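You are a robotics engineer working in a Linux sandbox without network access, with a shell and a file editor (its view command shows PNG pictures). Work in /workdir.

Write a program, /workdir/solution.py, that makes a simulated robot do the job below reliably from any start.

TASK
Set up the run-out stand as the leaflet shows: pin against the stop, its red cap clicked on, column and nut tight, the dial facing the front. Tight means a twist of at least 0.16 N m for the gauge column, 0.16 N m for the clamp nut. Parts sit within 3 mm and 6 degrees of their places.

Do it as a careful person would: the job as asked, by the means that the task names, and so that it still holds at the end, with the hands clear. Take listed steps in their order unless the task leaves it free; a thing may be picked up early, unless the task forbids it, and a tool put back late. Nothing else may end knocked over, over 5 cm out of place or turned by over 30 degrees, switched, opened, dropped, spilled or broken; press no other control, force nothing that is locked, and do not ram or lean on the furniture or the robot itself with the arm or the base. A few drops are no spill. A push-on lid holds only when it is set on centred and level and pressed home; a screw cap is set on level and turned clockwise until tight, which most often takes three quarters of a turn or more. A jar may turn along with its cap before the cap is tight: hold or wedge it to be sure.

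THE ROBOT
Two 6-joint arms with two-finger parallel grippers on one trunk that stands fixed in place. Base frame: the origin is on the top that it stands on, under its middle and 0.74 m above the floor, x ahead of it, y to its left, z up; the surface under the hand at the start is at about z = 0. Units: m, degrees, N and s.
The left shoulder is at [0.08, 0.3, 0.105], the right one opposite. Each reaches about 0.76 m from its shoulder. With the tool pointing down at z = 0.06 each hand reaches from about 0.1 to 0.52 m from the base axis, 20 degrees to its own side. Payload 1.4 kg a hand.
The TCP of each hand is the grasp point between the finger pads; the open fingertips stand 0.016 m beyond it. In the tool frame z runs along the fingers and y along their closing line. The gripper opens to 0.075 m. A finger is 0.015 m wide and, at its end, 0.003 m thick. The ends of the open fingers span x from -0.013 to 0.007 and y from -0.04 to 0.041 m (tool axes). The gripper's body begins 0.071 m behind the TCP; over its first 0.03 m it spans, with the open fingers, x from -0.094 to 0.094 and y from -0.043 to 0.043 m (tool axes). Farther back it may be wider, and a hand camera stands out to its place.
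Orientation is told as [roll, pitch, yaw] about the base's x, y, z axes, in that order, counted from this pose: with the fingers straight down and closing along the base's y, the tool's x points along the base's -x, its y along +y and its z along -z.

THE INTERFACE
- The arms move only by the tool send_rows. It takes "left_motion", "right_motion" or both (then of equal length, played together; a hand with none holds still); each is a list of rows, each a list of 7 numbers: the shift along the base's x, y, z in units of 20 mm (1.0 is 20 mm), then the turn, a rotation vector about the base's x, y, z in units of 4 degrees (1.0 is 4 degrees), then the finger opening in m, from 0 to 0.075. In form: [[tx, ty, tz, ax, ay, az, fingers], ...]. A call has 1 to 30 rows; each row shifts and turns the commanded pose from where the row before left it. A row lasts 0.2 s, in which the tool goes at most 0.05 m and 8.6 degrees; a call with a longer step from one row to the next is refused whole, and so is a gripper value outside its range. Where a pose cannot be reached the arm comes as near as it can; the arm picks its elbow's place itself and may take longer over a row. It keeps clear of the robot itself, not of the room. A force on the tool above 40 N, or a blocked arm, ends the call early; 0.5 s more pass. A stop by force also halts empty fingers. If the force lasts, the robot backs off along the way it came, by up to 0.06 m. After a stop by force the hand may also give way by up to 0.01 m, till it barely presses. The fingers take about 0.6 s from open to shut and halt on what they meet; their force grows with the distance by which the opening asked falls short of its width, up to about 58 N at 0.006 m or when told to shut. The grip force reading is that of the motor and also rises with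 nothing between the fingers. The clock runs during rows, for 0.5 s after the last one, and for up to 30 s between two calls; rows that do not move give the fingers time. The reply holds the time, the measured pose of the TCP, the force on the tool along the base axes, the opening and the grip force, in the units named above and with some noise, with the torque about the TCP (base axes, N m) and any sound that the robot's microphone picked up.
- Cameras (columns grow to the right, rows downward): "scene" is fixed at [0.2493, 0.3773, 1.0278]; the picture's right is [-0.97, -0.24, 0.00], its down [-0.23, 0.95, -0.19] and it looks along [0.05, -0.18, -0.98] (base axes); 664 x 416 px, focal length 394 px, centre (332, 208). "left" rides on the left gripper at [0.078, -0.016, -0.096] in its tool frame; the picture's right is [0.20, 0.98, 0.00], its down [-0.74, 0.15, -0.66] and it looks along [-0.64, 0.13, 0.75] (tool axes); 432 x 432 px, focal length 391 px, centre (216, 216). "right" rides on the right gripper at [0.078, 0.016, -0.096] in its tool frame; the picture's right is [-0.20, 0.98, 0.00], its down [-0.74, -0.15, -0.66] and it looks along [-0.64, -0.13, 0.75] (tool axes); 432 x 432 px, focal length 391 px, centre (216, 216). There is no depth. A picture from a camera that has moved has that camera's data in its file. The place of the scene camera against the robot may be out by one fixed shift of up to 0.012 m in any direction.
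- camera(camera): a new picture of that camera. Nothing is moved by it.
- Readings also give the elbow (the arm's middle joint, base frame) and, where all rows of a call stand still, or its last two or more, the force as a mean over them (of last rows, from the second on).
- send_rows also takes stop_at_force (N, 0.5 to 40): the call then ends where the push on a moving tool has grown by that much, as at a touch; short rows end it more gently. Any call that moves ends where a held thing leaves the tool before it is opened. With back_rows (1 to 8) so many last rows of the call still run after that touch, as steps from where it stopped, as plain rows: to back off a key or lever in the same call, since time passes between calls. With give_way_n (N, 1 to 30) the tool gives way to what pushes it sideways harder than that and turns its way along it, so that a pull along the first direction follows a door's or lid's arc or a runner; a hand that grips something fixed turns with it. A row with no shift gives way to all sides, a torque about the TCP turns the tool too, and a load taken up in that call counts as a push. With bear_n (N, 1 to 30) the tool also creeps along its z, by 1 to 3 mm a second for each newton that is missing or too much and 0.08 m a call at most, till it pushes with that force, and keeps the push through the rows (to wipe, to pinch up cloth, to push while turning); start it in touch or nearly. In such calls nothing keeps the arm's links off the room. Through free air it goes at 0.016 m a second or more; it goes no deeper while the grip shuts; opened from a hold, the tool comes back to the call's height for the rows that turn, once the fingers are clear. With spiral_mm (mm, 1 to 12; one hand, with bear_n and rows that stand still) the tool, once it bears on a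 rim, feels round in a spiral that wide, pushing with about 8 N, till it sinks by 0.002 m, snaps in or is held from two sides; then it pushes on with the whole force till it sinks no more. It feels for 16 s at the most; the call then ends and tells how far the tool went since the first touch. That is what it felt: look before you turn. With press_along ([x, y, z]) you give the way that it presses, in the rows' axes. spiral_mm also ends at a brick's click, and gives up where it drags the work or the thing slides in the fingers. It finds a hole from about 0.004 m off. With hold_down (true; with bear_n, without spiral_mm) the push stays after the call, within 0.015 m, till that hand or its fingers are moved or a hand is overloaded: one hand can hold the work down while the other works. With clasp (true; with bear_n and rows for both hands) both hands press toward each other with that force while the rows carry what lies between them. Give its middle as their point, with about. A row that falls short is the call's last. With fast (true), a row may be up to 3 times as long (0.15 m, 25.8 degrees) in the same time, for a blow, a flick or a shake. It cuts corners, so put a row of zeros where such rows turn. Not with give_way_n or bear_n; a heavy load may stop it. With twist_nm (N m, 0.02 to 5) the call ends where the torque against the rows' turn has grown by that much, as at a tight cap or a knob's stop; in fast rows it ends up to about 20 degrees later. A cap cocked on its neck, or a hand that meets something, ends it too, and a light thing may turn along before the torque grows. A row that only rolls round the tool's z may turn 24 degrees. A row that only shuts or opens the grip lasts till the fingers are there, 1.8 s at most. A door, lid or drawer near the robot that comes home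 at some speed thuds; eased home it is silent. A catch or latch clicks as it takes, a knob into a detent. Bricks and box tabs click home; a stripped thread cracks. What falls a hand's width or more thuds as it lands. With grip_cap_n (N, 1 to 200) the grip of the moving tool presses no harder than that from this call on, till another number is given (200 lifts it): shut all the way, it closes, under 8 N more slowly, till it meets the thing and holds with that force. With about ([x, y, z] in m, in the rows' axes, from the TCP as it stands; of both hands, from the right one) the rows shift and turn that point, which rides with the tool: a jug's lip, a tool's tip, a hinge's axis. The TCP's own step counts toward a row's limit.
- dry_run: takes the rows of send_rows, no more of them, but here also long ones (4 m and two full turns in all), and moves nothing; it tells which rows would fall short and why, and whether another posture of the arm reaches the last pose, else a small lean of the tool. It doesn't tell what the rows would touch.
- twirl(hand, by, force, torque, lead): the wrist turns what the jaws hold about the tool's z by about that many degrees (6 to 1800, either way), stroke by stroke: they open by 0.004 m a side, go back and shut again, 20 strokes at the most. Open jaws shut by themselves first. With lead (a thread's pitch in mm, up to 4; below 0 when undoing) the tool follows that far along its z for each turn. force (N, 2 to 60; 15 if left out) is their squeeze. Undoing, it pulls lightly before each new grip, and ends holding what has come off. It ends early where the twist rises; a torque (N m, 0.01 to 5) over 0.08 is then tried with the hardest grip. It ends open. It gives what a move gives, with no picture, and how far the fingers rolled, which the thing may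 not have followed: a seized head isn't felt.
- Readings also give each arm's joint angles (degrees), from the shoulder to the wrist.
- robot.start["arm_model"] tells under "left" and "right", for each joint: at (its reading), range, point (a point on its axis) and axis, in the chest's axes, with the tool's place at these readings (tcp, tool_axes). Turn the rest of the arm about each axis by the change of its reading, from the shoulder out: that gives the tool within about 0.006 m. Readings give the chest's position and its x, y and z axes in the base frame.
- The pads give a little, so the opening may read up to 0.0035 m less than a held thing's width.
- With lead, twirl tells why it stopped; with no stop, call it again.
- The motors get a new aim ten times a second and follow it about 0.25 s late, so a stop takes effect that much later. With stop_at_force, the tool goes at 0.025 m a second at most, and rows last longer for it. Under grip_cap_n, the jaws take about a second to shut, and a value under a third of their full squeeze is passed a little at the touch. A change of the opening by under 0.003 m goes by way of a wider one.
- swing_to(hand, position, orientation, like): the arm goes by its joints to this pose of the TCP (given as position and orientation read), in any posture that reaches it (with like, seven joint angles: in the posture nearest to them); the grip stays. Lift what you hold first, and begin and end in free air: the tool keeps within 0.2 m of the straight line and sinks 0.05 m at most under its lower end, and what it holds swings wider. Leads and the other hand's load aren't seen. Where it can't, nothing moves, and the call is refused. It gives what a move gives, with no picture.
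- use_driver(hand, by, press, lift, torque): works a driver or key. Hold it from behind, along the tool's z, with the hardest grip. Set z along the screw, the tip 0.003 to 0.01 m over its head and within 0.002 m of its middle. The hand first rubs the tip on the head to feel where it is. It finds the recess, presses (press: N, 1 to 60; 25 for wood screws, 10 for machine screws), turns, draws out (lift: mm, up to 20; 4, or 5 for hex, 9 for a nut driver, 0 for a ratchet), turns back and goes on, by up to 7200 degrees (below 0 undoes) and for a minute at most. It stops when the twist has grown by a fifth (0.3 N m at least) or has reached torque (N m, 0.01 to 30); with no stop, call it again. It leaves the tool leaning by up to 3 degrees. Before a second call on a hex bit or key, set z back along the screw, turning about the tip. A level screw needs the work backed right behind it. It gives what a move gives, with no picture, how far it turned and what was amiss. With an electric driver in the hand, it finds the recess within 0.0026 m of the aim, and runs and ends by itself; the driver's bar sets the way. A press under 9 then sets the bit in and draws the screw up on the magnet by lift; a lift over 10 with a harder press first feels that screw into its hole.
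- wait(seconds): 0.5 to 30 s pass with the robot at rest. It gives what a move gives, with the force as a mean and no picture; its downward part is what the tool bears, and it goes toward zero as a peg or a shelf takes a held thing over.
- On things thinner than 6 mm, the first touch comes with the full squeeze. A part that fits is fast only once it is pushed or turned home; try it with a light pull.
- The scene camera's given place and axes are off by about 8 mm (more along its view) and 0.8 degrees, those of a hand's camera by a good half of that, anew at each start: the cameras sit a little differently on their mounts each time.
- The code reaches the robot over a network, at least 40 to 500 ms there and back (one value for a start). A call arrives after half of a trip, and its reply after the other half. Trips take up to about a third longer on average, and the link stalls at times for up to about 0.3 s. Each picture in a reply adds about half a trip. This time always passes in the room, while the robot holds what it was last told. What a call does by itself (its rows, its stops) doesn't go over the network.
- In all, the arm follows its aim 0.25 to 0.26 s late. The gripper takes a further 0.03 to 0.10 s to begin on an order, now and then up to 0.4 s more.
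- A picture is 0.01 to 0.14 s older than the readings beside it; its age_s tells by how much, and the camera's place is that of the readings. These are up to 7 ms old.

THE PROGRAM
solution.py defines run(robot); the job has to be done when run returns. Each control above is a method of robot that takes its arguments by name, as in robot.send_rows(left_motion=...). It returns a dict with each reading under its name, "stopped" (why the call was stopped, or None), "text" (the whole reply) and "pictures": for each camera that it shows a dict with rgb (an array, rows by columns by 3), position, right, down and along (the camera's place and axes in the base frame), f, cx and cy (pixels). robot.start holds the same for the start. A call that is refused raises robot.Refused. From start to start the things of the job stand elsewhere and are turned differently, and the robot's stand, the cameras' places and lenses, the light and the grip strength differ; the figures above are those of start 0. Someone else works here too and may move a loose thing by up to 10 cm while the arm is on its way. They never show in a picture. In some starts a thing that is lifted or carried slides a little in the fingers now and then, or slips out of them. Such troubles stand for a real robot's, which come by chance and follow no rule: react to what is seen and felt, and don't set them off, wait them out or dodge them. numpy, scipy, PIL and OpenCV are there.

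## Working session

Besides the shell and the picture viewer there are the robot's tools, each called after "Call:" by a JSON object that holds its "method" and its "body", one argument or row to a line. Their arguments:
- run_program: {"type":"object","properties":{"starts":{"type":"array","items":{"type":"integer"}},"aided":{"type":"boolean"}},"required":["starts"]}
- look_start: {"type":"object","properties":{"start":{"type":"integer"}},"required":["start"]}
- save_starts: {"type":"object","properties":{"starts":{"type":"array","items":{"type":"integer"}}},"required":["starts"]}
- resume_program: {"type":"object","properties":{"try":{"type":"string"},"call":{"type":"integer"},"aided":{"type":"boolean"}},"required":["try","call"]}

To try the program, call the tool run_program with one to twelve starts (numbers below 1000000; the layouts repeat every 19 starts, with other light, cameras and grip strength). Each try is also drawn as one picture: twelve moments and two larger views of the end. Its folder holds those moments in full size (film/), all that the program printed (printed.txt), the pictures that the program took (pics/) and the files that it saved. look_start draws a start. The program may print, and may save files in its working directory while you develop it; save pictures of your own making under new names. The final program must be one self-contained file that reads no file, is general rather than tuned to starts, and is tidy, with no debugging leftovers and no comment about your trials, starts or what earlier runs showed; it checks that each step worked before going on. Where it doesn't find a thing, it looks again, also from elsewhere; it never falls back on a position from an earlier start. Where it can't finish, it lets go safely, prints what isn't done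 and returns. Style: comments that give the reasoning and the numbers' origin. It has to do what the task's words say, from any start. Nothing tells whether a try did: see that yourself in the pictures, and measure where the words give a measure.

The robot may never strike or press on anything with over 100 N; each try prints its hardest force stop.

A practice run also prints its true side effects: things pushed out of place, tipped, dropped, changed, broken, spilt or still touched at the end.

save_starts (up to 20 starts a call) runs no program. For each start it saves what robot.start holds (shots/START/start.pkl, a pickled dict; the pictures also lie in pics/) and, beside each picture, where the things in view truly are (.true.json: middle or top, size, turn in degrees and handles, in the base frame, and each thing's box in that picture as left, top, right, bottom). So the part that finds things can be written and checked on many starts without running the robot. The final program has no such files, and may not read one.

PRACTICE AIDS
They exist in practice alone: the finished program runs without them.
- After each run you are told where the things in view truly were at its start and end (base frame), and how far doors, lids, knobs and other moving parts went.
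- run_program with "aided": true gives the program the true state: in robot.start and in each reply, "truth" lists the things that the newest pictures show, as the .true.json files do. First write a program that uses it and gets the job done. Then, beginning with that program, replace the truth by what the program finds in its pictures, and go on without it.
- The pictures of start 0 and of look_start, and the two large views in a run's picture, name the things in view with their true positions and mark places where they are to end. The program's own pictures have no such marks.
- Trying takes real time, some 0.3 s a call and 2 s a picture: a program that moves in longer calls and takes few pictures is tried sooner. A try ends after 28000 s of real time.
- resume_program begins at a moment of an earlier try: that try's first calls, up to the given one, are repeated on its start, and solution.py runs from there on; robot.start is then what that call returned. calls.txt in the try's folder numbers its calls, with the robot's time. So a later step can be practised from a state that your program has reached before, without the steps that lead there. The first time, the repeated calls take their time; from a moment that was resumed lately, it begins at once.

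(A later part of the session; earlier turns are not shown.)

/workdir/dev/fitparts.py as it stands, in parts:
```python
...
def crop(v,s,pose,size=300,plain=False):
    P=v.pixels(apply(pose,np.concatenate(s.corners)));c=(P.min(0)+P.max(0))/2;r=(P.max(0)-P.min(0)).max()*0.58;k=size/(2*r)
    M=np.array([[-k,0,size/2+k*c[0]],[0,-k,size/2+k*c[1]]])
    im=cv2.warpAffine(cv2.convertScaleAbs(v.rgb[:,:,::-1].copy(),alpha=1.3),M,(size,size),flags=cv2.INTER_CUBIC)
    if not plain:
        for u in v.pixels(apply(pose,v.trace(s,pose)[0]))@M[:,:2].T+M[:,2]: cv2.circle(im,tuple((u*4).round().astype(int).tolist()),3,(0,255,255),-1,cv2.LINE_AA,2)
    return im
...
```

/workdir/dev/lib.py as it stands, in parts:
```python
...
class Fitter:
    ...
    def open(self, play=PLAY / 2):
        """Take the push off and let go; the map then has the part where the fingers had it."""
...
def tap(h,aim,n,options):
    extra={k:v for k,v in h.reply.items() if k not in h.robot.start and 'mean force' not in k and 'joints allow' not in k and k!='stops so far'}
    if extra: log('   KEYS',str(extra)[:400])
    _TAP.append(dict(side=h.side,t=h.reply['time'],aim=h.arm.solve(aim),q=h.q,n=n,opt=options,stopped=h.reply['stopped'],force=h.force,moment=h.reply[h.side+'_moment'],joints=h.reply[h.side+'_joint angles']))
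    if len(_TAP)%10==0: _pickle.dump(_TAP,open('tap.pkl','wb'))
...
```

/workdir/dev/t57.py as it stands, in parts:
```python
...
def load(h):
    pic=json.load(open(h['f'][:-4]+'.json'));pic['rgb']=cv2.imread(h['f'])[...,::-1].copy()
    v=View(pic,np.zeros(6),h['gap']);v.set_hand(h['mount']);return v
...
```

View /workdir/tmp/m.png

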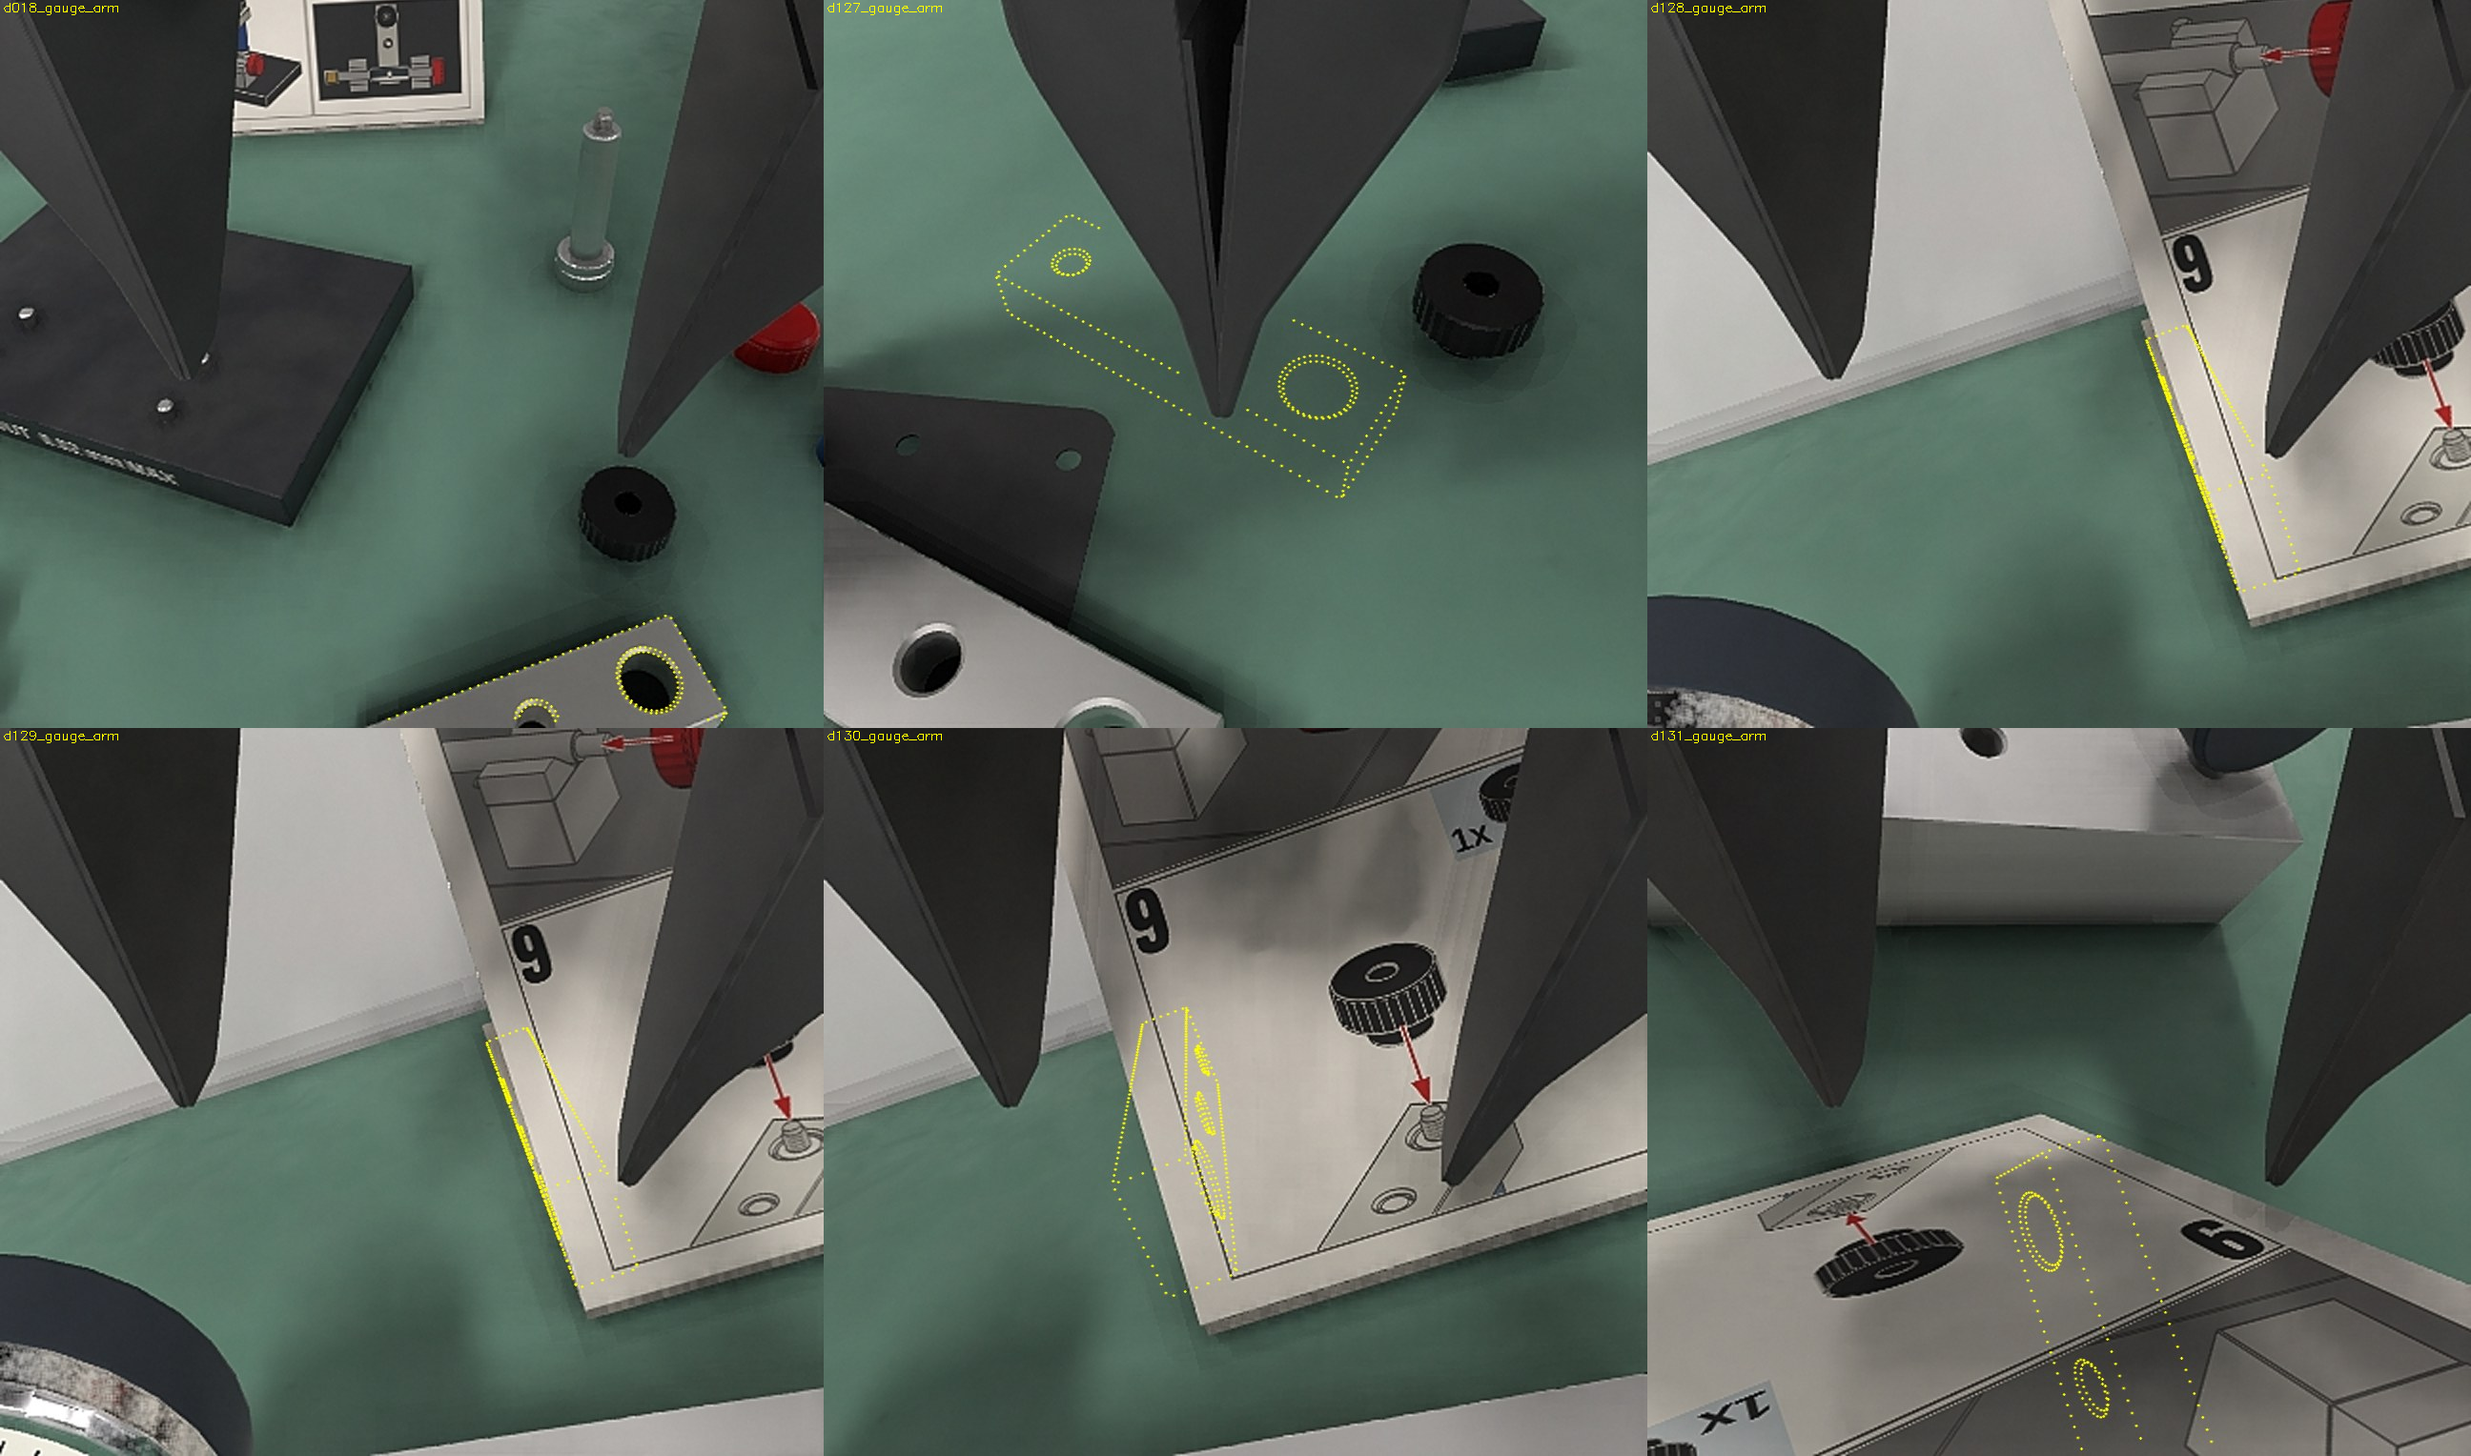

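View /workdir/runs/032_start37/film.png

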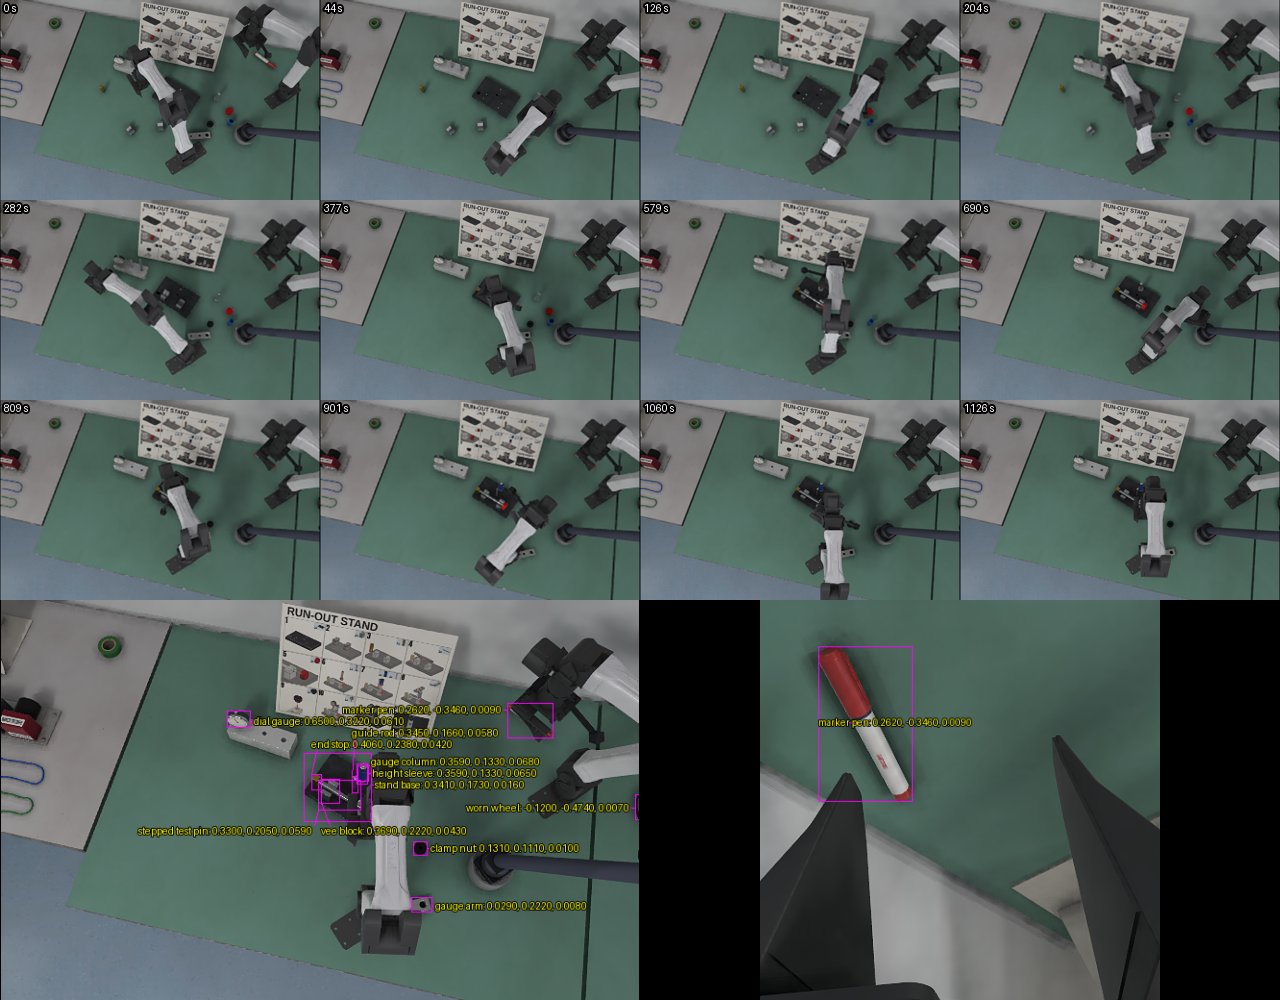

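```bash
cd /workdir; cat dev/st.py; python - <<'E'
import pickle
t=pickle.load(open('runs/032_start37/tap.pkl','rb'))
print(type(t), len(t))
x=t[0] if isinstance(t,list) else list(t.items())[0]
print(str(x)[:1500])
E
cat runs/032_start37/printed.txt | tail -20 | cut -c1-300
```

```text
from lib import *
import pickle,time,sys,lib
BYNAME={k.name:k for k in (PLATE,HOLDER,LEAFLET,VEE,STOP,PIN,CAP,COLUMN,SLEEVE,ROD,ARM,NUT,DIAL)}
class R: pass
def state(run,name):
    D=pickle.load(open('/workdir/runs/%s/%s.pkl'%(run,name),'rb'));r=R()
    r.start=D.get('start') or pickle.load(open('/workdir/shots/%d/start.pkl'%(int(run.split('start')[1])%19),'rb'))
    hands=[Hand(r,x) for x in('left','right')];h,idle=hands if D['side']=='left' else hands[::-1]
    idle.q=np.r_[idle.q[0],Hand.DRAWN_IN];h.q=D['q'];s=h.survey
    b=Bench(h,idle);s.errors=D['errors'];s.mount=D['mount'];b.spots=D.get('spots',[])
    for n,pose,seat,*held in D['things']:
        t=b.plate if n==PLATE.name else Thing(BYNAME[n]);b.enter(t,pose,doubt(1,1));t.seat=seat
        if held and held[0]: b.held,b.hold=t,inv(h.tool)@pose
    s.errors=D['errors'];s.mount=D['mount']
    return b,D
<class 'list'> 450
{'side': 'left', 't': 3.0, 'aim': array([-0.00482457, -0.43842671,  1.7662732 ,  1.73660261, -0.00872665,
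        0.00785398]), 'q': array([-7.63544237e-03, -4.29708641e-01,  1.76204922e+00,  1.73594360e+00,
       -1.53757997e-03,  2.82891889e-03]), 'n': 12, 'opt': {}, 'stopped': None, 'force': array([0.2, 0.8, 0.5]), 'moment': [-0.01, -0.03, -0.01], 'joints': [0.4, -24.6, 0.0, 114.8, 85.6, 90.1, -0.2]}
gauge arm: no grip on the gauge arm is within reach
gauge arm: no grip on the gauge arm is within reach
gauge arm: no grip on the gauge arm is within reach
gauge arm: the arm cannot get at the gauge arm
gauge arm: no grip on the gauge arm is within reach
gauge arm: the arm cannot get at the gauge arm
gauge arm: no grip on the gauge arm is within reach
gauge arm: the arm cannot get at the gauge arm
gauge arm: no grip on the gauge arm is within reach
gave up on the gauge arm
Not in place: gauge arm, clamp nut, dial gauge
```

```bash
cd /workdir; cat src/g_finder.py
```

```text
# ---------------------------------------------------------------- finding things

def guesses(view, eye, kind, stances, floor, known, wanted, count=5):
    """Rough poses of a thing that lies on a level floor, where a picture shows something not yet known.

    wanted tells for points whether the thing's middle may be there. Gives (score, pose, how rough in metres).
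    """
    free = cv2.dilate(view.cover(known, inv(eye)) | view.blind, np.ones((7, 7))) == 0
    paint = (free & (view.colours == kind.colour)).astype(np.float32)
    seeds = cv2.blur(paint, (9, 9)) > 0.3
    if not floor:       # the room beyond the mat is grey too
        seeds &= cv2.blur((view.colours == MAT).astype(np.float32), (31, 31)) > 0.2
    rows, columns = np.nonzero(seeds)
    height = floor + np.mean([apply(stance, kind.middle)[2] for stance, _ in stances])
    rays = view.rays(np.c_[columns, rows]) @ eye[:3, :3].T
    spots = eye[:3, 3] + rays * ((eye[2, 3] - height) / np.maximum(-rays[:, 2:], 1e-3))
    spots = spots[wanted(spots)] if len(spots) else spots
    found = []
    while len(spots) > 8:       # patch by patch, as the outline changes with the side from which it is seen
        patch = np.linalg.norm(spots - spots[0], axis=1) < 2 * kind.radius + 0.03
        seeds, spots = spots[patch], spots[~patch]
        if len(seeds) > 8:
            found += _search_patch(view, eye, kind, stances, floor, seeds, view.field * free[..., None], paint)
    best = []
    for guess in sorted(found, key=lambda guess: -guess[0]):
        if len(best) < count and not any(alike(kind, guess[1], other[1], 3 * guess[2]) for other in best):
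            best.append(guess)
    return best


def _search_patch(view, eye, kind, stances, floor, seeds, field, paint):
    """The best place near the seeds for each stance and heading, by the picture's edges and colour."""
    to_camera, centre = inv(eye), seeds.mean(0) * [1, 1, 0] + floor * Z
    pixel = max(apply(to_camera, centre)[2], 0.05) / view.f
    step = max(1.8 * pixel, kind.radius / 16)
    field, paint = (cv2.GaussianBlur(image, (0, 0), 0.75 * step / pixel) for image in (field, paint))
    # Steel shows its colour only in places, so the middle may lie some way from any seed.
    reach = round(0.6 * kind.radius / step)
    cells = ((seeds - centre)[:, :2] / step).round().astype(int)
    corner = cells.min(0) - reach
    grid = np.zeros(cells.max(0) - corner + reach + 1, np.uint8)
    grid[tuple((cells - corner).T)] = 1
    cells = np.argwhere(cv2.dilate(grid, cv2.getStructuringElement(cv2.MORPH_ELLIPSE, (2 * reach + 1,) * 2))) + corner
    shifts = np.c_[cells * step, np.zeros(len(cells))]
    seen_shifts = (shifts @ eye[:3, :3]).astype(np.float32)[:, None]
    found = []
    for stance, period in stances:
        across = np.linalg.norm(apply(stance, kind.shape.edges[:, :3])[:, :2], axis=1).max()
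        for heading in np.arange(0, period, 1.5 * step / across / DEG) if period > 360 / ROUND else [0]:
            pose = frame(about(Z, heading), centre) @ stance
            points, normals, weights = (a[::1 + len(a) // 90] for a in view.silhouette(kind.shape, to_camera @ pose))
            if len(points) < 6:     # it would lie behind the camera
                continue
            edge = apply(to_camera @ pose, points).astype(np.float32)
            inside = (0.6 * edge[::6] + 0.4 * apply(to_camera @ pose, kind.middle)).astype(np.float32)
            scores = agreement(field, view.pixels(edge + seen_shifts), normals, weights)
            scores += 0.1 * sample(paint, view.pixels(inside + seen_shifts)).mean(1)
            found.append((scores.max(), shifted(pose, shifts[scores.argmax()]), step))
    return found


def alike(kind, A, B, within):
    """Whether two poses of a thing put all its points in the same places, but for its symmetry."""
    D = inv(A) @ B @ kind.turns
    shift = np.linalg.norm(D[:, :3, :3] @ kind.middle + D[:, :3, 3] - kind.middle, axis=1)
    swing = np.sqrt(np.maximum(0, 3 - np.trace(D[:, :3, :3], axis1=1, axis2=2))) - 0.13 * (len(kind.turns) >= ROUND)
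    return (shift + kind.radius * np.maximum(swing, 0)).min() < within


def right_colours(view, kind, seen):
    """Whether a thing at a pose in the camera's frame has its own colour.

    A dial shows its white face or its dark back, the cap its plain top or its dark hole.
    """
    if kind is DIAL:
        hub = apply(seen, MM * DIAL_HUB * Z)
        front = unit(hub) @ seen[:3, 1]
        disc = apply(seen, MM * np.array([(x, -9.6 * np.sign(front), DIAL_HUB + z) for x in (-12, 12) for z in (-12, 12)]))
        if abs(front) < 0.25 or not view.shows(hub, -0.02) or sample(view.blind, view.pixels(disc)[None]).any():
            return True
        light = np.median(view.tone[(view.colours == MAT) | (view.blind == 0)])
        return (np.median(sample(view.tone, view.pixels(disc)[None])) > 0.9 * light) == (front > 0)
    if kind is CAP and abs(unit(seen[:3, 3]) @ seen[:3, 2]) > 0.5:
        open_end = seen[:3, 3] @ seen[:3, 2] > 0
        face = [(x, y, 0 if open_end else 16.6) for x, y in ((0, 0), (10, 0), (-10, 0), (0, 10), (0, -10))]
        middle, *round_it = sample(view.tone[..., 0].copy(), view.pixels(apply(seen, MM * np.array(face)))[None])[0]
        if (middle < 0.7 * np.median(round_it)) != open_end:
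            return False
    colours = view.colours[view.cover(kind.shape, seen) > view.blind]
    return kind.colour == GREY or (colours == kind.colour).sum() > 0.35 * len(colours)


def in_scene(view, kind, known, feet):
    """The best fit of a large thing in the scene camera's picture, if it is a sure one."""
    eye, fits = camera_pose(view.picture), []

    def wanted(spots):
        return (spots[:, 0] > 0) & (np.linalg.norm(spots[:, None] - feet, axis=2).min(1) < 0.3 + 1.8 * kind.radius)

    for _, pose, rough in guesses(view, eye, kind, kind.stances, 0, known, wanted, 8):
        fits.append(view.match(kind.shape, inv(eye) @ pose, doubt([rough / MM, rough / MM, 8], [0.8, 0.8, 3]),
                               Shape().fill(known, inv(eye)), 2))
    fits = [(fit.score * fit.length / (fit.length + 60), fit.pose) for fit in fits if fit]
    belief, seen = max(fits, key=lambda fit: fit[0], default=(0, None))
    log('scene', kind.name, '%.2f' % belief)  #dbg
    if belief > Bench.GOOD:
        pose = eye @ seen
        return frame(about(Z, bearing(pose[:3, 0])), pose[:3, 3] * [1, 1, 0])


# belief: the share of its edge that was found, less for a part view; pairs: of views and matches, best first.
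Fit = namedtuple('Fit', 'belief pose option pairs')


class Finder:
    """Puts things on the map, at first and again after they have moved."""
    REACH = 0.66        # farther from its foot the arm can take nothing up
    # Joints 2 to 6 for looking round with the hand well above the parts: by the foot, mid-table and far out.
    CLOSE, NEAR, FAR = DEG * np.array([-35, 100, 99, -10, 110]), Hand.DRAWN_IN, DEG * np.array([-5, 74, 99, 0, 0])

    def __init__(self, bench, middle):
        self.bench, self.hand, self.survey = bench, bench.hand, bench.survey
        self.heading = bearing(middle - self.hand.arm.foot)

    def _fit(self, view, thing, pose, covariance):
        return view.match(thing.kind.shape, inv(self.survey.camera(view.q)) @ pose,
                          covariance + self.survey.view_doubt(view.q, pose), self.bench.screens(view, [thing]), 2)

    def _best_views(self, views, thing, pose):
        """Up to three pictures that show most of a thing at a pose, and largest."""
        def worth(view):
            seen = inv(self.survey.camera(view.q)) @ pose
            if not view.shows(apply(seen, thing.kind.middle), thing.kind.radius):
                return 0
            return view.trace(thing.kind.shape, seen, self.bench.screens(view, [thing]))[2].sum() / np.linalg.norm(seen[:3, 3])

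        worths = [worth(view) for view in views]
        return [views[i] for i in np.argsort(worths)[::-1][:3] if worths[i] > 0.3 * max(worths)]

    def rank(self, thing, options, views):
        """The fits that the pictures bear out near some rough poses, best first."""
        kind, fits = thing.kind, []
        for pose, covariance in options:
            showing = self._best_views(views, thing, pose)
            first = showing and self._fit(showing[0], thing, pose, covariance)
            if not first or first.score < Bench.GOOD - 0.05:
                continue
            fitted = self.survey.camera(showing[0].q) @ first.pose
            if any(alike(kind, fitted, fit.pose, 0.002) for fit in fits):
                continue
            # The other pictures have to show it at a pose that agrees with the first.
            left = np.linalg.inv(np.linalg.inv(covariance) + 0.05 * first.H) + self.survey.view_doubt(showing[0].q, fitted)
            matches = [first] + [self._fit(view, thing, fitted, left) for view in showing[1:]]
            pairs = sorted([pair for pair in zip(showing, matches) if pair[1]], key=lambda pair: -pair[1].score)
            # A short piece of edge fits nearly anywhere, so it takes a good part of the whole to convince.
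            found = sum(m.score * m.length * (1 if right_colours(view, kind, m.pose) else 0.6) for view, m in pairs)
            belief = found / (sum(m.length for _, m in pairs) + 0.2 * View.silhouette(kind.shape, first.pose)[2].sum())
            belief -= 0.06 * sum(other is thing and alike(kind, fitted, phantom, 0.008) for other, phantom in self.bench.phantoms)
            fits.append(Fit(belief - 0.03 * (fitted[2, 2] < 0.9), fitted, (pose, covariance), pairs))
        fits.sort(key=lambda fit: -fit.belief)
        log(' rank', kind.name, len(views), len(options), [round(float(fit.belief), 2) for fit in fits[:4]], fits and show(fits[0].pose))  #dbg
        return [fit for fit in fits if fit.belief > Bench.GOOD - 0.05]

    def choose(self, thing, options_in, views, least):
        """Put a thing on the map where the pictures show it; options_in gives rough poses for some pictures.

        What is faint, cut off or far away may be something else, so the hand goes and takes a closer look.
        """
        def convinces(fit, least):
            return fit.belief > least and min(np.linalg.norm(match.pose[:3, 3]) for _, match in fit.pairs) < 0.47

        def ranked(views, *options):
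            views = [self.bench.unexplained(view, thing) for view in views]
            return self.rank(thing, [*options, *options_in(views)], views)

        fits, seen = ranked(views), []
        best = fits[0] if fits and convinces(fits[0], 0.64) else None
        for fit in fits:
            middle = apply(fit.pose, thing.kind.middle)
            if not best and len(seen) < 2 and all(np.linalg.norm(middle - other) > 0.05 for other in seen):
                seen.append(middle)
                close = list(filter(None, [self.bench.inspect(middle, side, 40, 0.19 + thing.kind.radius) for side in (-40, 40)]))
                views += close
                closer = ranked(close, fit.option) if close else [fit]
                best = closer[0] if closer and convinces(closer[0], least) else None
        if best:
            (view, match), *others = best.pairs
            self.bench.enter(thing, *best.option)
            self.survey.add(thing.key, view.q, match)
            log('  found', thing.kind.name, (1000 * apply(best.pose, thing.kind.middle)).round(), 'TRUE', true(thing.kind), snap(thing.kind.name, view, [(thing.kind.shape, match.pose)]))  #dbg
            for view, _ in others:
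                self.bench.sight(view, thing)
            if thing.kind in TELLTALES and not self.bench.sunk(thing):
                self.orient(thing, best.pairs)
        return bool(best)

    def orient(self, thing, pairs):
        """Make sure which way round a part lies, if need be by a close look at each end."""
        bench, pose, reverse = self.bench, self.bench.pose(thing), TELLTALES[thing.kind][1]
        evidence, end = sum(bench.way_round(view, thing, match.pose) for view, match in pairs), TELLTALES[thing.kind][0].edges[-1, :3]
        for heading, turned in itertools.product((0, 60), (pose, pose @ reverse)):
            log('  way round', thing.kind.name, '%.1f' % evidence)  #dbg
            view = abs(evidence) < 15 and bench.inspect(apply(turned, end), heading, 25, 0.17)
            match = view and bench.sight(view, thing, bench.FAINT)
            evidence += bench.way_round(view, thing, match.pose) if match else 0
        if evidence < 0:
            bench.enter(thing, bench.pose(thing) @ reverse, doubt(2, 1))

    def on_floors(self, thing, views, stances, near, within, floors=((0, None),), lean=0.3):
        """Rough poses of a thing that are worth a closer fit; a floor is a height and the thing that it is the top of."""
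        found, options = [], []
        for floor, under in floors:
            def wanted(spots, floor=floor, under=under):
                ok = np.linalg.norm((spots - near)[:, :2], axis=1) < within
                if under:
                    ok &= under.kind.shape.distance(apply(inv(self.bench.pose(under)), spots * [1, 1, 0] + 0.8 * floor * Z)) < 0
                return ok

            known = self.bench.obstacles([thing, under])
            for view in views:
                found += guesses(view, self.survey.camera(view.q), thing.kind, stances, floor, known, wanted, 4 + len(stances))
        for _, pose, rough in sorted(found, key=lambda guess: -guess[0]):
            if len(options) < min(8 + 3 * len(stances), 40) and not any(alike(thing.kind, pose, other, 2 * rough) for other, _ in options):
                spread = doubt([1.5 * rough / MM, 1.5 * rough / MM, 0.3 + 0.6 * lean], [lean, lean, 4])
                to_part = carried(frame(pose[:3, :3], -pose[:3, :3] @ thing.kind.middle))
                options.append((pose, to_part @ spread @ to_part.T))
        return options

    def in_holder(self, thing):
        """The poses that a part can have in its hole of the holder, whichever way round that stands."""
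        if thing.kind not in HOLES:
            return []
        x, z = HOLES[thing.kind]
        return [(holder @ turn @ at(x, 0, z, about(Z, heading)), doubt([2, 2, 0.5], [1, 1, 8]))
                for holder in self.bench.poses(HOLDER) for turn in HOLDER.turns
                for heading in (range(0, 360, 30) if thing.kind is DIAL else [0])]

    def upright(self, thing, views, least):
        """Search for a thing that stands as it was laid out."""
        def options_in(views):
            return self.in_holder(thing) or self.on_floors(thing, views, thing.kind.stances[:1], self.hand.arm.foot, self.REACH)

        return self.choose(thing, options_in, views, least)

    def anyhow(self, thing, views, near, within, least, hints=(), lean=0.3, stances=None):
        """Search for a thing that may lie on any side, on the table, the plate or the holder."""
        stances, floors = stances or thing.kind.stances[thing.kind in HOLES:], [(0, None)]
        for kind, top in ((PLATE, SEAT), (HOLDER, HOLDER_TOP)) if thing.kind.grips else ():
            floors += [(MM * top, other) for other in self.bench.loose(kind)]

        def options_in(views):
            return [*hints, *self.in_holder(thing), *self.on_floors(thing, views, stances, near, within, floors, lean)]

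        return self.choose(thing, options_in, views, least)

    def sweep(self, posture):
        """Pictures of all the table that the arm can work on; each overlaps two thirds of the last."""
        headings, views = self.heading + np.arange(-72, 73, 18), []
        for heading in headings[::1 if self.hand.q[0] < self.heading * DEG else -1]:
            if self.bench.space().reach(np.r_[heading * DEG, posture]):
                views.append(self.bench.wide_look())
        return views

    def note_spots(self, views):
        """Where a part may be put down: bare mat in some picture, or where a part stands now."""
        bench, disc = self.bench, np.array([0.012 * r * about(Z, a)[:, 0] for r in range(4) for a in range(0, 360, 30)])
        bench.spots = [bench.pose(thing)[:3, 3] * [1, 1, 0] for thing in bench.things if thing.kind.grips and not bench.sunk(thing)]
        for r, heading in itertools.product((0.23, 0.28, 0.33), self.heading + np.arange(-90, 91, 6)):
            spot = self.hand.arm.foot + r * about(Z, heading)[:, 0]
            for view in views:
                seen = apply(inv(self.survey.camera(view.q)), spot + disc)
                if view.shows(seen[0], -0.045) and (view.colours[tuple(view.pixels(seen).astype(int).T[::-1])] == MAT).all():
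                    bench.spots.append(spot)
                    break

    def first(self):
        """Find everything, and learn the arm's errors on the way; False if the work is not for this arm."""
        bench, hand = self.bench, self.hand
        for gap in 0.02, 0.045, OPEN:
            hand.grip(gap)
            hand.seat_camera(hand.look())
        bench.unsure = Shape().block((-900, -900, 0), (900, 900, 95))       # the column is the tallest on the table
        views, scene = self.sweep(self.NEAR), bench.scene()
        if not self.upright(bench.plate, views[len(views) // 2 - 1:][:3], bench.SURE):
            views += self.sweep(self.FAR)
            if not self.upright(bench.plate, views, bench.SURE):
                return False
        if np.linalg.norm(bench.pose(bench.plate)[:3, 3] - hand.arm.foot) > 0.44:
            return False
        for view, thing in itertools.product(views, bench.loose(LEAFLET)):
            bench.sight(view, thing)
        # Large things go first, so that small ones are not taken for their corners.
        kinds = [HOLDER, STOP, SLEEVE, CAP, ARM, VEE, VEE, COLUMN, NUT, PIN, DIAL, ROD] + [LEAFLET] * (not bench.loose(LEAFLET))
        missing = [Thing(kind) for kind in kinds]
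        missing = [thing for thing in missing if thing.kind in HOLES or not self.upright(thing, views, bench.SURE)]
        for holder in bench.poses(HOLDER):
            bench.unsure.fill(Shape().block((-88, -35, 0), (88, 35, 165)), holder)
            views += filter(None, [bench.inspect(holder[:3, 3] + 0.08 * Z, heading, 55, 0.27) for heading in (-35, 35)])
        missing = [thing for thing in missing if thing.kind not in HOLES or not self.upright(thing, views, bench.GOOD - 0.05)]
        for posture in self.CLOSE, self.FAR:
            if missing:
                more = self.sweep(posture)
                missing = [thing for thing in missing if not self.upright(thing, more, bench.SURE)]
                views += more
        missing = [thing for thing in missing if not self.upright(thing, views, bench.GOOD)]
        for thing in missing:
            if thing.kind is not LEAFLET and not self.anyhow(thing, views, hand.arm.foot, self.REACH, bench.GOOD):
                self.again(thing, bench.pose(bench.plate))
        bench.unsure = Shape()
        self.calibrate(scene)
        self.note_spots(views)
        return True

    def calibrate(self, scene):
        """See the plate from seven sides, which tells the errors of all joints apart; then place the scene camera."""
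        bench = self.bench
        for heading, slant, distance, y in ((0, 35, 0.26, 0), (70, 35, 0.22, 0), (60, 55, 0.16, 20), (0, 10, 0.2, 0),
                                            (0, 60, 0.18, -33), (-60, 55, 0.16, 20), (-90, 35, 0.2, 0)):
            view = bench.inspect(apply(bench.pose(bench.plate), MM * np.array([0, y, SEAT])), heading, slant, distance)
            if view and not bench.sight(view, bench.plate):
                self.again(bench.plate, bench.pose(bench.plate))
                scene = bench.scene()
        log('errors', self.survey.errors / DEG, six(offset(self.hand.nominal, self.survey.mount)))  #dbg
        # The arm's model is tied to where its tool is read at the start, so the error there shifts the map against the mast.
        start = read_pose(self.hand.robot.start, self.hand.side)
        bench.body = robot_body([self.hand, bench.idle], [bench.idle], (self.survey.tool(self.hand.arm.solve(start)) - start)[0, 3])
        eye, plate = camera_pose(scene.picture), bench.pose(bench.plate)
        match = scene.match(PLATE.shape, inv(eye) @ plate, doubt([20, 20, 10], [0.6, 0.6, 2]), bench.solids([bench.plate], eye))
        if match and match.score > bench.SURE:
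            bench.scene_eye = plate @ inv(match.pose)
        if match: log('scene eye', '%.2f' % match.score, six(offset(inv(eye) @ plate, match.pose)))  #dbg

    def again(self, thing, last, hints=()):
        """Find a thing that has been moved or has fallen: first round its last pose, then everywhere."""
        bench, near, views = self.bench, last[:3, 3] * [1, 1, 0], []
        riders = {other: inv(last) @ bench.pose(other) for other in bench.things if thing.kind is HOLDER and bench.sunk(other)}
        riders.update({other: other.seat for other in bench.fitted() if thing is bench.plate})
        tall = max(corners[:, 2].max() for corners in thing.kind.shape.corners) if thing.kind not in HOLES else 0.03
        bench.unsure = Shape().lathe([(130, 0, 0), (130, tall / MM, 0)], near / MM)
        bench.things = [other for other in bench.things if other is not thing and other not in riders]
        for other, pose in riders.items():
            bench.unsure.fill(other.kind.shape, last @ pose)
        hints = [(pose, doubt(2.5, 3)) for pose in hints]

        def found():
            for sides in (-30, 30), (-80, 80, 0):
                views.extend(filter(None, [bench.inspect(near + 0.02 * Z, side, 35 if side else 10, 0.28) for side in sides]))
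                if self.anyhow(thing, views, near, 0.17, bench.SURE, hints):
                    return True
            if self.anyhow(thing, views, near, 0.17, bench.SURE, lean=8):
                return True
            if thing.kind.grips and self.anyhow(thing, views[:3], near, 0.09, bench.SURE, lean=7, stances=thing.kind.leans):
                return True
            views.extend(self.sweep(self.CLOSE) + self.sweep(self.NEAR) + self.sweep(self.FAR))
            return self.anyhow(thing, views, self.hand.arm.foot, self.REACH, bench.GOOD, hints, 5)

        try:
            if not found():
                raise Setback('the %s is not to be found' % thing.kind.name)
        finally:
            log('  truly', true(thing.kind)); keep(bench, thing, views, last, hints)  #dbg
            bench.things += riders
            bench.unsure = Shape()
        for other, pose in riders.items():
            if other.seat is None:
                self.choose(other, lambda _, other=other: self.in_holder(other), views, bench.FAINT)
```

```bash
cd /workdir; python - <<'E'
from PIL import Image
ims=[Image.open('runs/032_start37/film/%s'%n) for n in ['05_377s.png','06_579s.png','07_690s.png','08_809s.png','09_901s.png','11_1126s.png']]
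print(ims[0].size)
W,H=ims[0].size
box=(int(W*.45),int(H*.45),int(W*.85),H)
cw,ch=box[2]-box[0],box[3]-box[1]
s=2
out=Image.new('RGB',(cw*3*s,ch*2*s))
for i,im in enumerate(ims): out.paste(im.crop(box).resize((cw*s,ch*s),Image.LANCZOS),(i%3*cw*s,i//3*ch*s))
out.save('tmp/m.png')
E
sed -n 269,367p runs/032_start37/log.txt | grep -v "slide\|tempered" | cut -c1-200; ls runs/032_start37/pics | grep scene.png | tr '\n' ' '
```

```text
(640, 400)
[1196] STEP 6 height sleeve  t=672
[1197]  plan height sleeve direct 2.9
[1203]  pick height sleeve [ 0.  0. 36.] [180.  30. 180.] [-71.  -6. 108.  70.  33.  76.]
[1204]   sight height sleeve score 0.91 len 144 [-1.08 -1.58  2.14 -0.35  0.02 -0.07] 104
[1212]   gripped 0.0224 52.9 [-0.94 -0.72 -0.54 -0.18  0.17  0.05]
[1215]   hold score 0.79 len 101 [ 0.01  0.16 -0.65  0.28 -0.26 -0.16]  tilt 1.0 z 41.6 [(0, 39)] 105
[1234]   hold score 0.78 len 101 [ 0.15  0.04 -0.45 -0.03  0.09  0.02]  tilt 0.6 z 151.6 [(0, 153)] 106
[1235]   plate score 0.80 len 100 [-0.45 -2.26 -0.67  0.07  0.24  0.13] 107
[1235]   miss [ 0.25  0.84 -9.62 -0.16 -0.23 -0.09]
[1242]   hold score 0.78 len 101 [ 0.13  0.02 -0.43 -0.1   0.21  0.06]  tilt 0.3 z 142.1 [(0, 144)] 108
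[1242]   plate score 0.84 len 100 [ 0.58 -1.45 -1.1   0.12  0.27 -0.12] 109
[1242]   miss [-0.58 -1.14 -0.47 -0.05  0.02 -0.42]
[1340]   insert height sleeve 0 short 1.4 False
[1348]   plate score 0.84 len 202 [ 0.73 -0.55 -0.97  0.19  0.3   0.35] 110
[1348]   seat height sleeve score 0.91 len 95 off 0.8 [-0.11  0.17 -1.18 -0.    1.65  0.  ] 111
[1348] STEP 7 guide rod  t=746
[1349]  plan guide rod direct 0.8
[1355]  pick guide rod [ 0.  0. 70.] [180.  30. 180.] [ 0. 36. 45. 68.  6.  5.]
[1356]   sight holder score 0.86 len 85 [-0.45 -0.18 -0.72  0.12  0.08 -0.03] 112
[1357]   sight guide rod score 0.74 len 84 [ 0.78  0.71 -0.29  0.06 -0.15 -0.14] 113
[1366]   gripped 0.0088 52.9 [-4.97 -0.69 -0.36 -0.12  0.61 -0.01]
[1367]   drawn 12 [-3.8  0.  -1.2] [-0.01  0.    0.  ]
[1372]   drawn 42 [-3.3 -0.2 -1.3] [ 0.01 -0.01  0.02]
[1375]    rod end -1.1
[1375]   hold score 0.82 len 90 [-0.4   0.11 -0.71  0.58  0.97 -0.32]  tilt 2.1 z 103.7 [(2, 102)] 114
[1387]    rod end -1.2
[1387]   hold score 0.91 len 90 [-0.16  0.02 -0.07  0.06  0.32 -0.03]  tilt 0.6 z 84.5 [(0, 85)] 115
[1387]   plate score 0.85 len 197 [ 0.63 -0.3  -0.86  0.69 -0.18 -0.1 ] 116
[1387]   miss [ -1.57   0.08 -11.77  -0.63  -0.18  -0.22]
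[1395]    rod end -0.4
[1395]   hold score 0.80 len 69 [ 0.56  0.02  0.16 -0.07 -1.08  0.04]  tilt 1.3 z 72.1 [(1, 74)] 117
[1395]   plate score 0.86 len 266 [-0.47 -1.6  -1.29  0.59 -0.13  0.23] 118
[1395]   miss [-0.23  1.81  0.02  0.8   0.27 -0.15]
[1401]    rod end -1.2
[1401]   hold score 0.84 len 66 [ 0.03  0.    0.01  0.01 -0.01 -0.  ]  tilt 0.8 z 72.4 [(0, 73)] 119
[1402]   plate score 0.84 len 252 [ 0.64 -0.61 -0.87  0.58 -0.1   0.09] 120
[1402]   miss [-0.14 -1.62  0.14 -0.85 -0.42 -0.36]
[1409]    rod end -1.2
[1410]   hold score 0.90 len 66 [-0.06  0.04  0.08  0.03  0.14 -0.01]  tilt 0.8 z 72.9 [(2, 74)] 121
[1410]   plate score 0.84 len 274 [-0.4  -1.32 -1.14  0.63 -0.13  0.21] 122
[1410]   miss [ 1.65  0.95 -0.58  0.29  0.29  0.08]
[1416]    rod end -1.2
[1417]   hold score 0.88 len 66 [-0.09  0.04  0.08  0.01  0.18  0.  ]  tilt 0.7 z 72.7 [(2, 74)] 123
[1417]   plate score 0.84 len 256 [ 0.04 -1.56 -1.53  0.54 -0.17  0.19] 124
[1417]   miss [-0.53 -0.08 -0.73  0.26  0.3  -0.2 ]
[1440]   insert guide rod 0 short -0.7 False
[1450]   plate score 0.83 len 415 [-0.61 -1.07 -0.92  0.54 -0.05  0.25] 125
[1450]   seat guide rod score 0.87 len 90 off 0.5 [ 0.03  0.07  0.59  0.22 -1.63  0.01] 126
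[1450] STEP 8 gauge arm  t=809
000_scene.png 004_scene.png 040_scene.png 098_scene.png 111_scene.png 142_scene.png 156_scene.png 185_scene.png 201_scene.png 226_scene.png 244_scene.png 278_scene.png 290_scene.png 349_scene.png 361_scene.png 454_scene.png 469_scene.png 517_scene.png 534_scene.png 576_scene.png 577_scene.png 698_scene.png 712_scene.png 725_scene.png 738_scene.png 741_scene.png 
```

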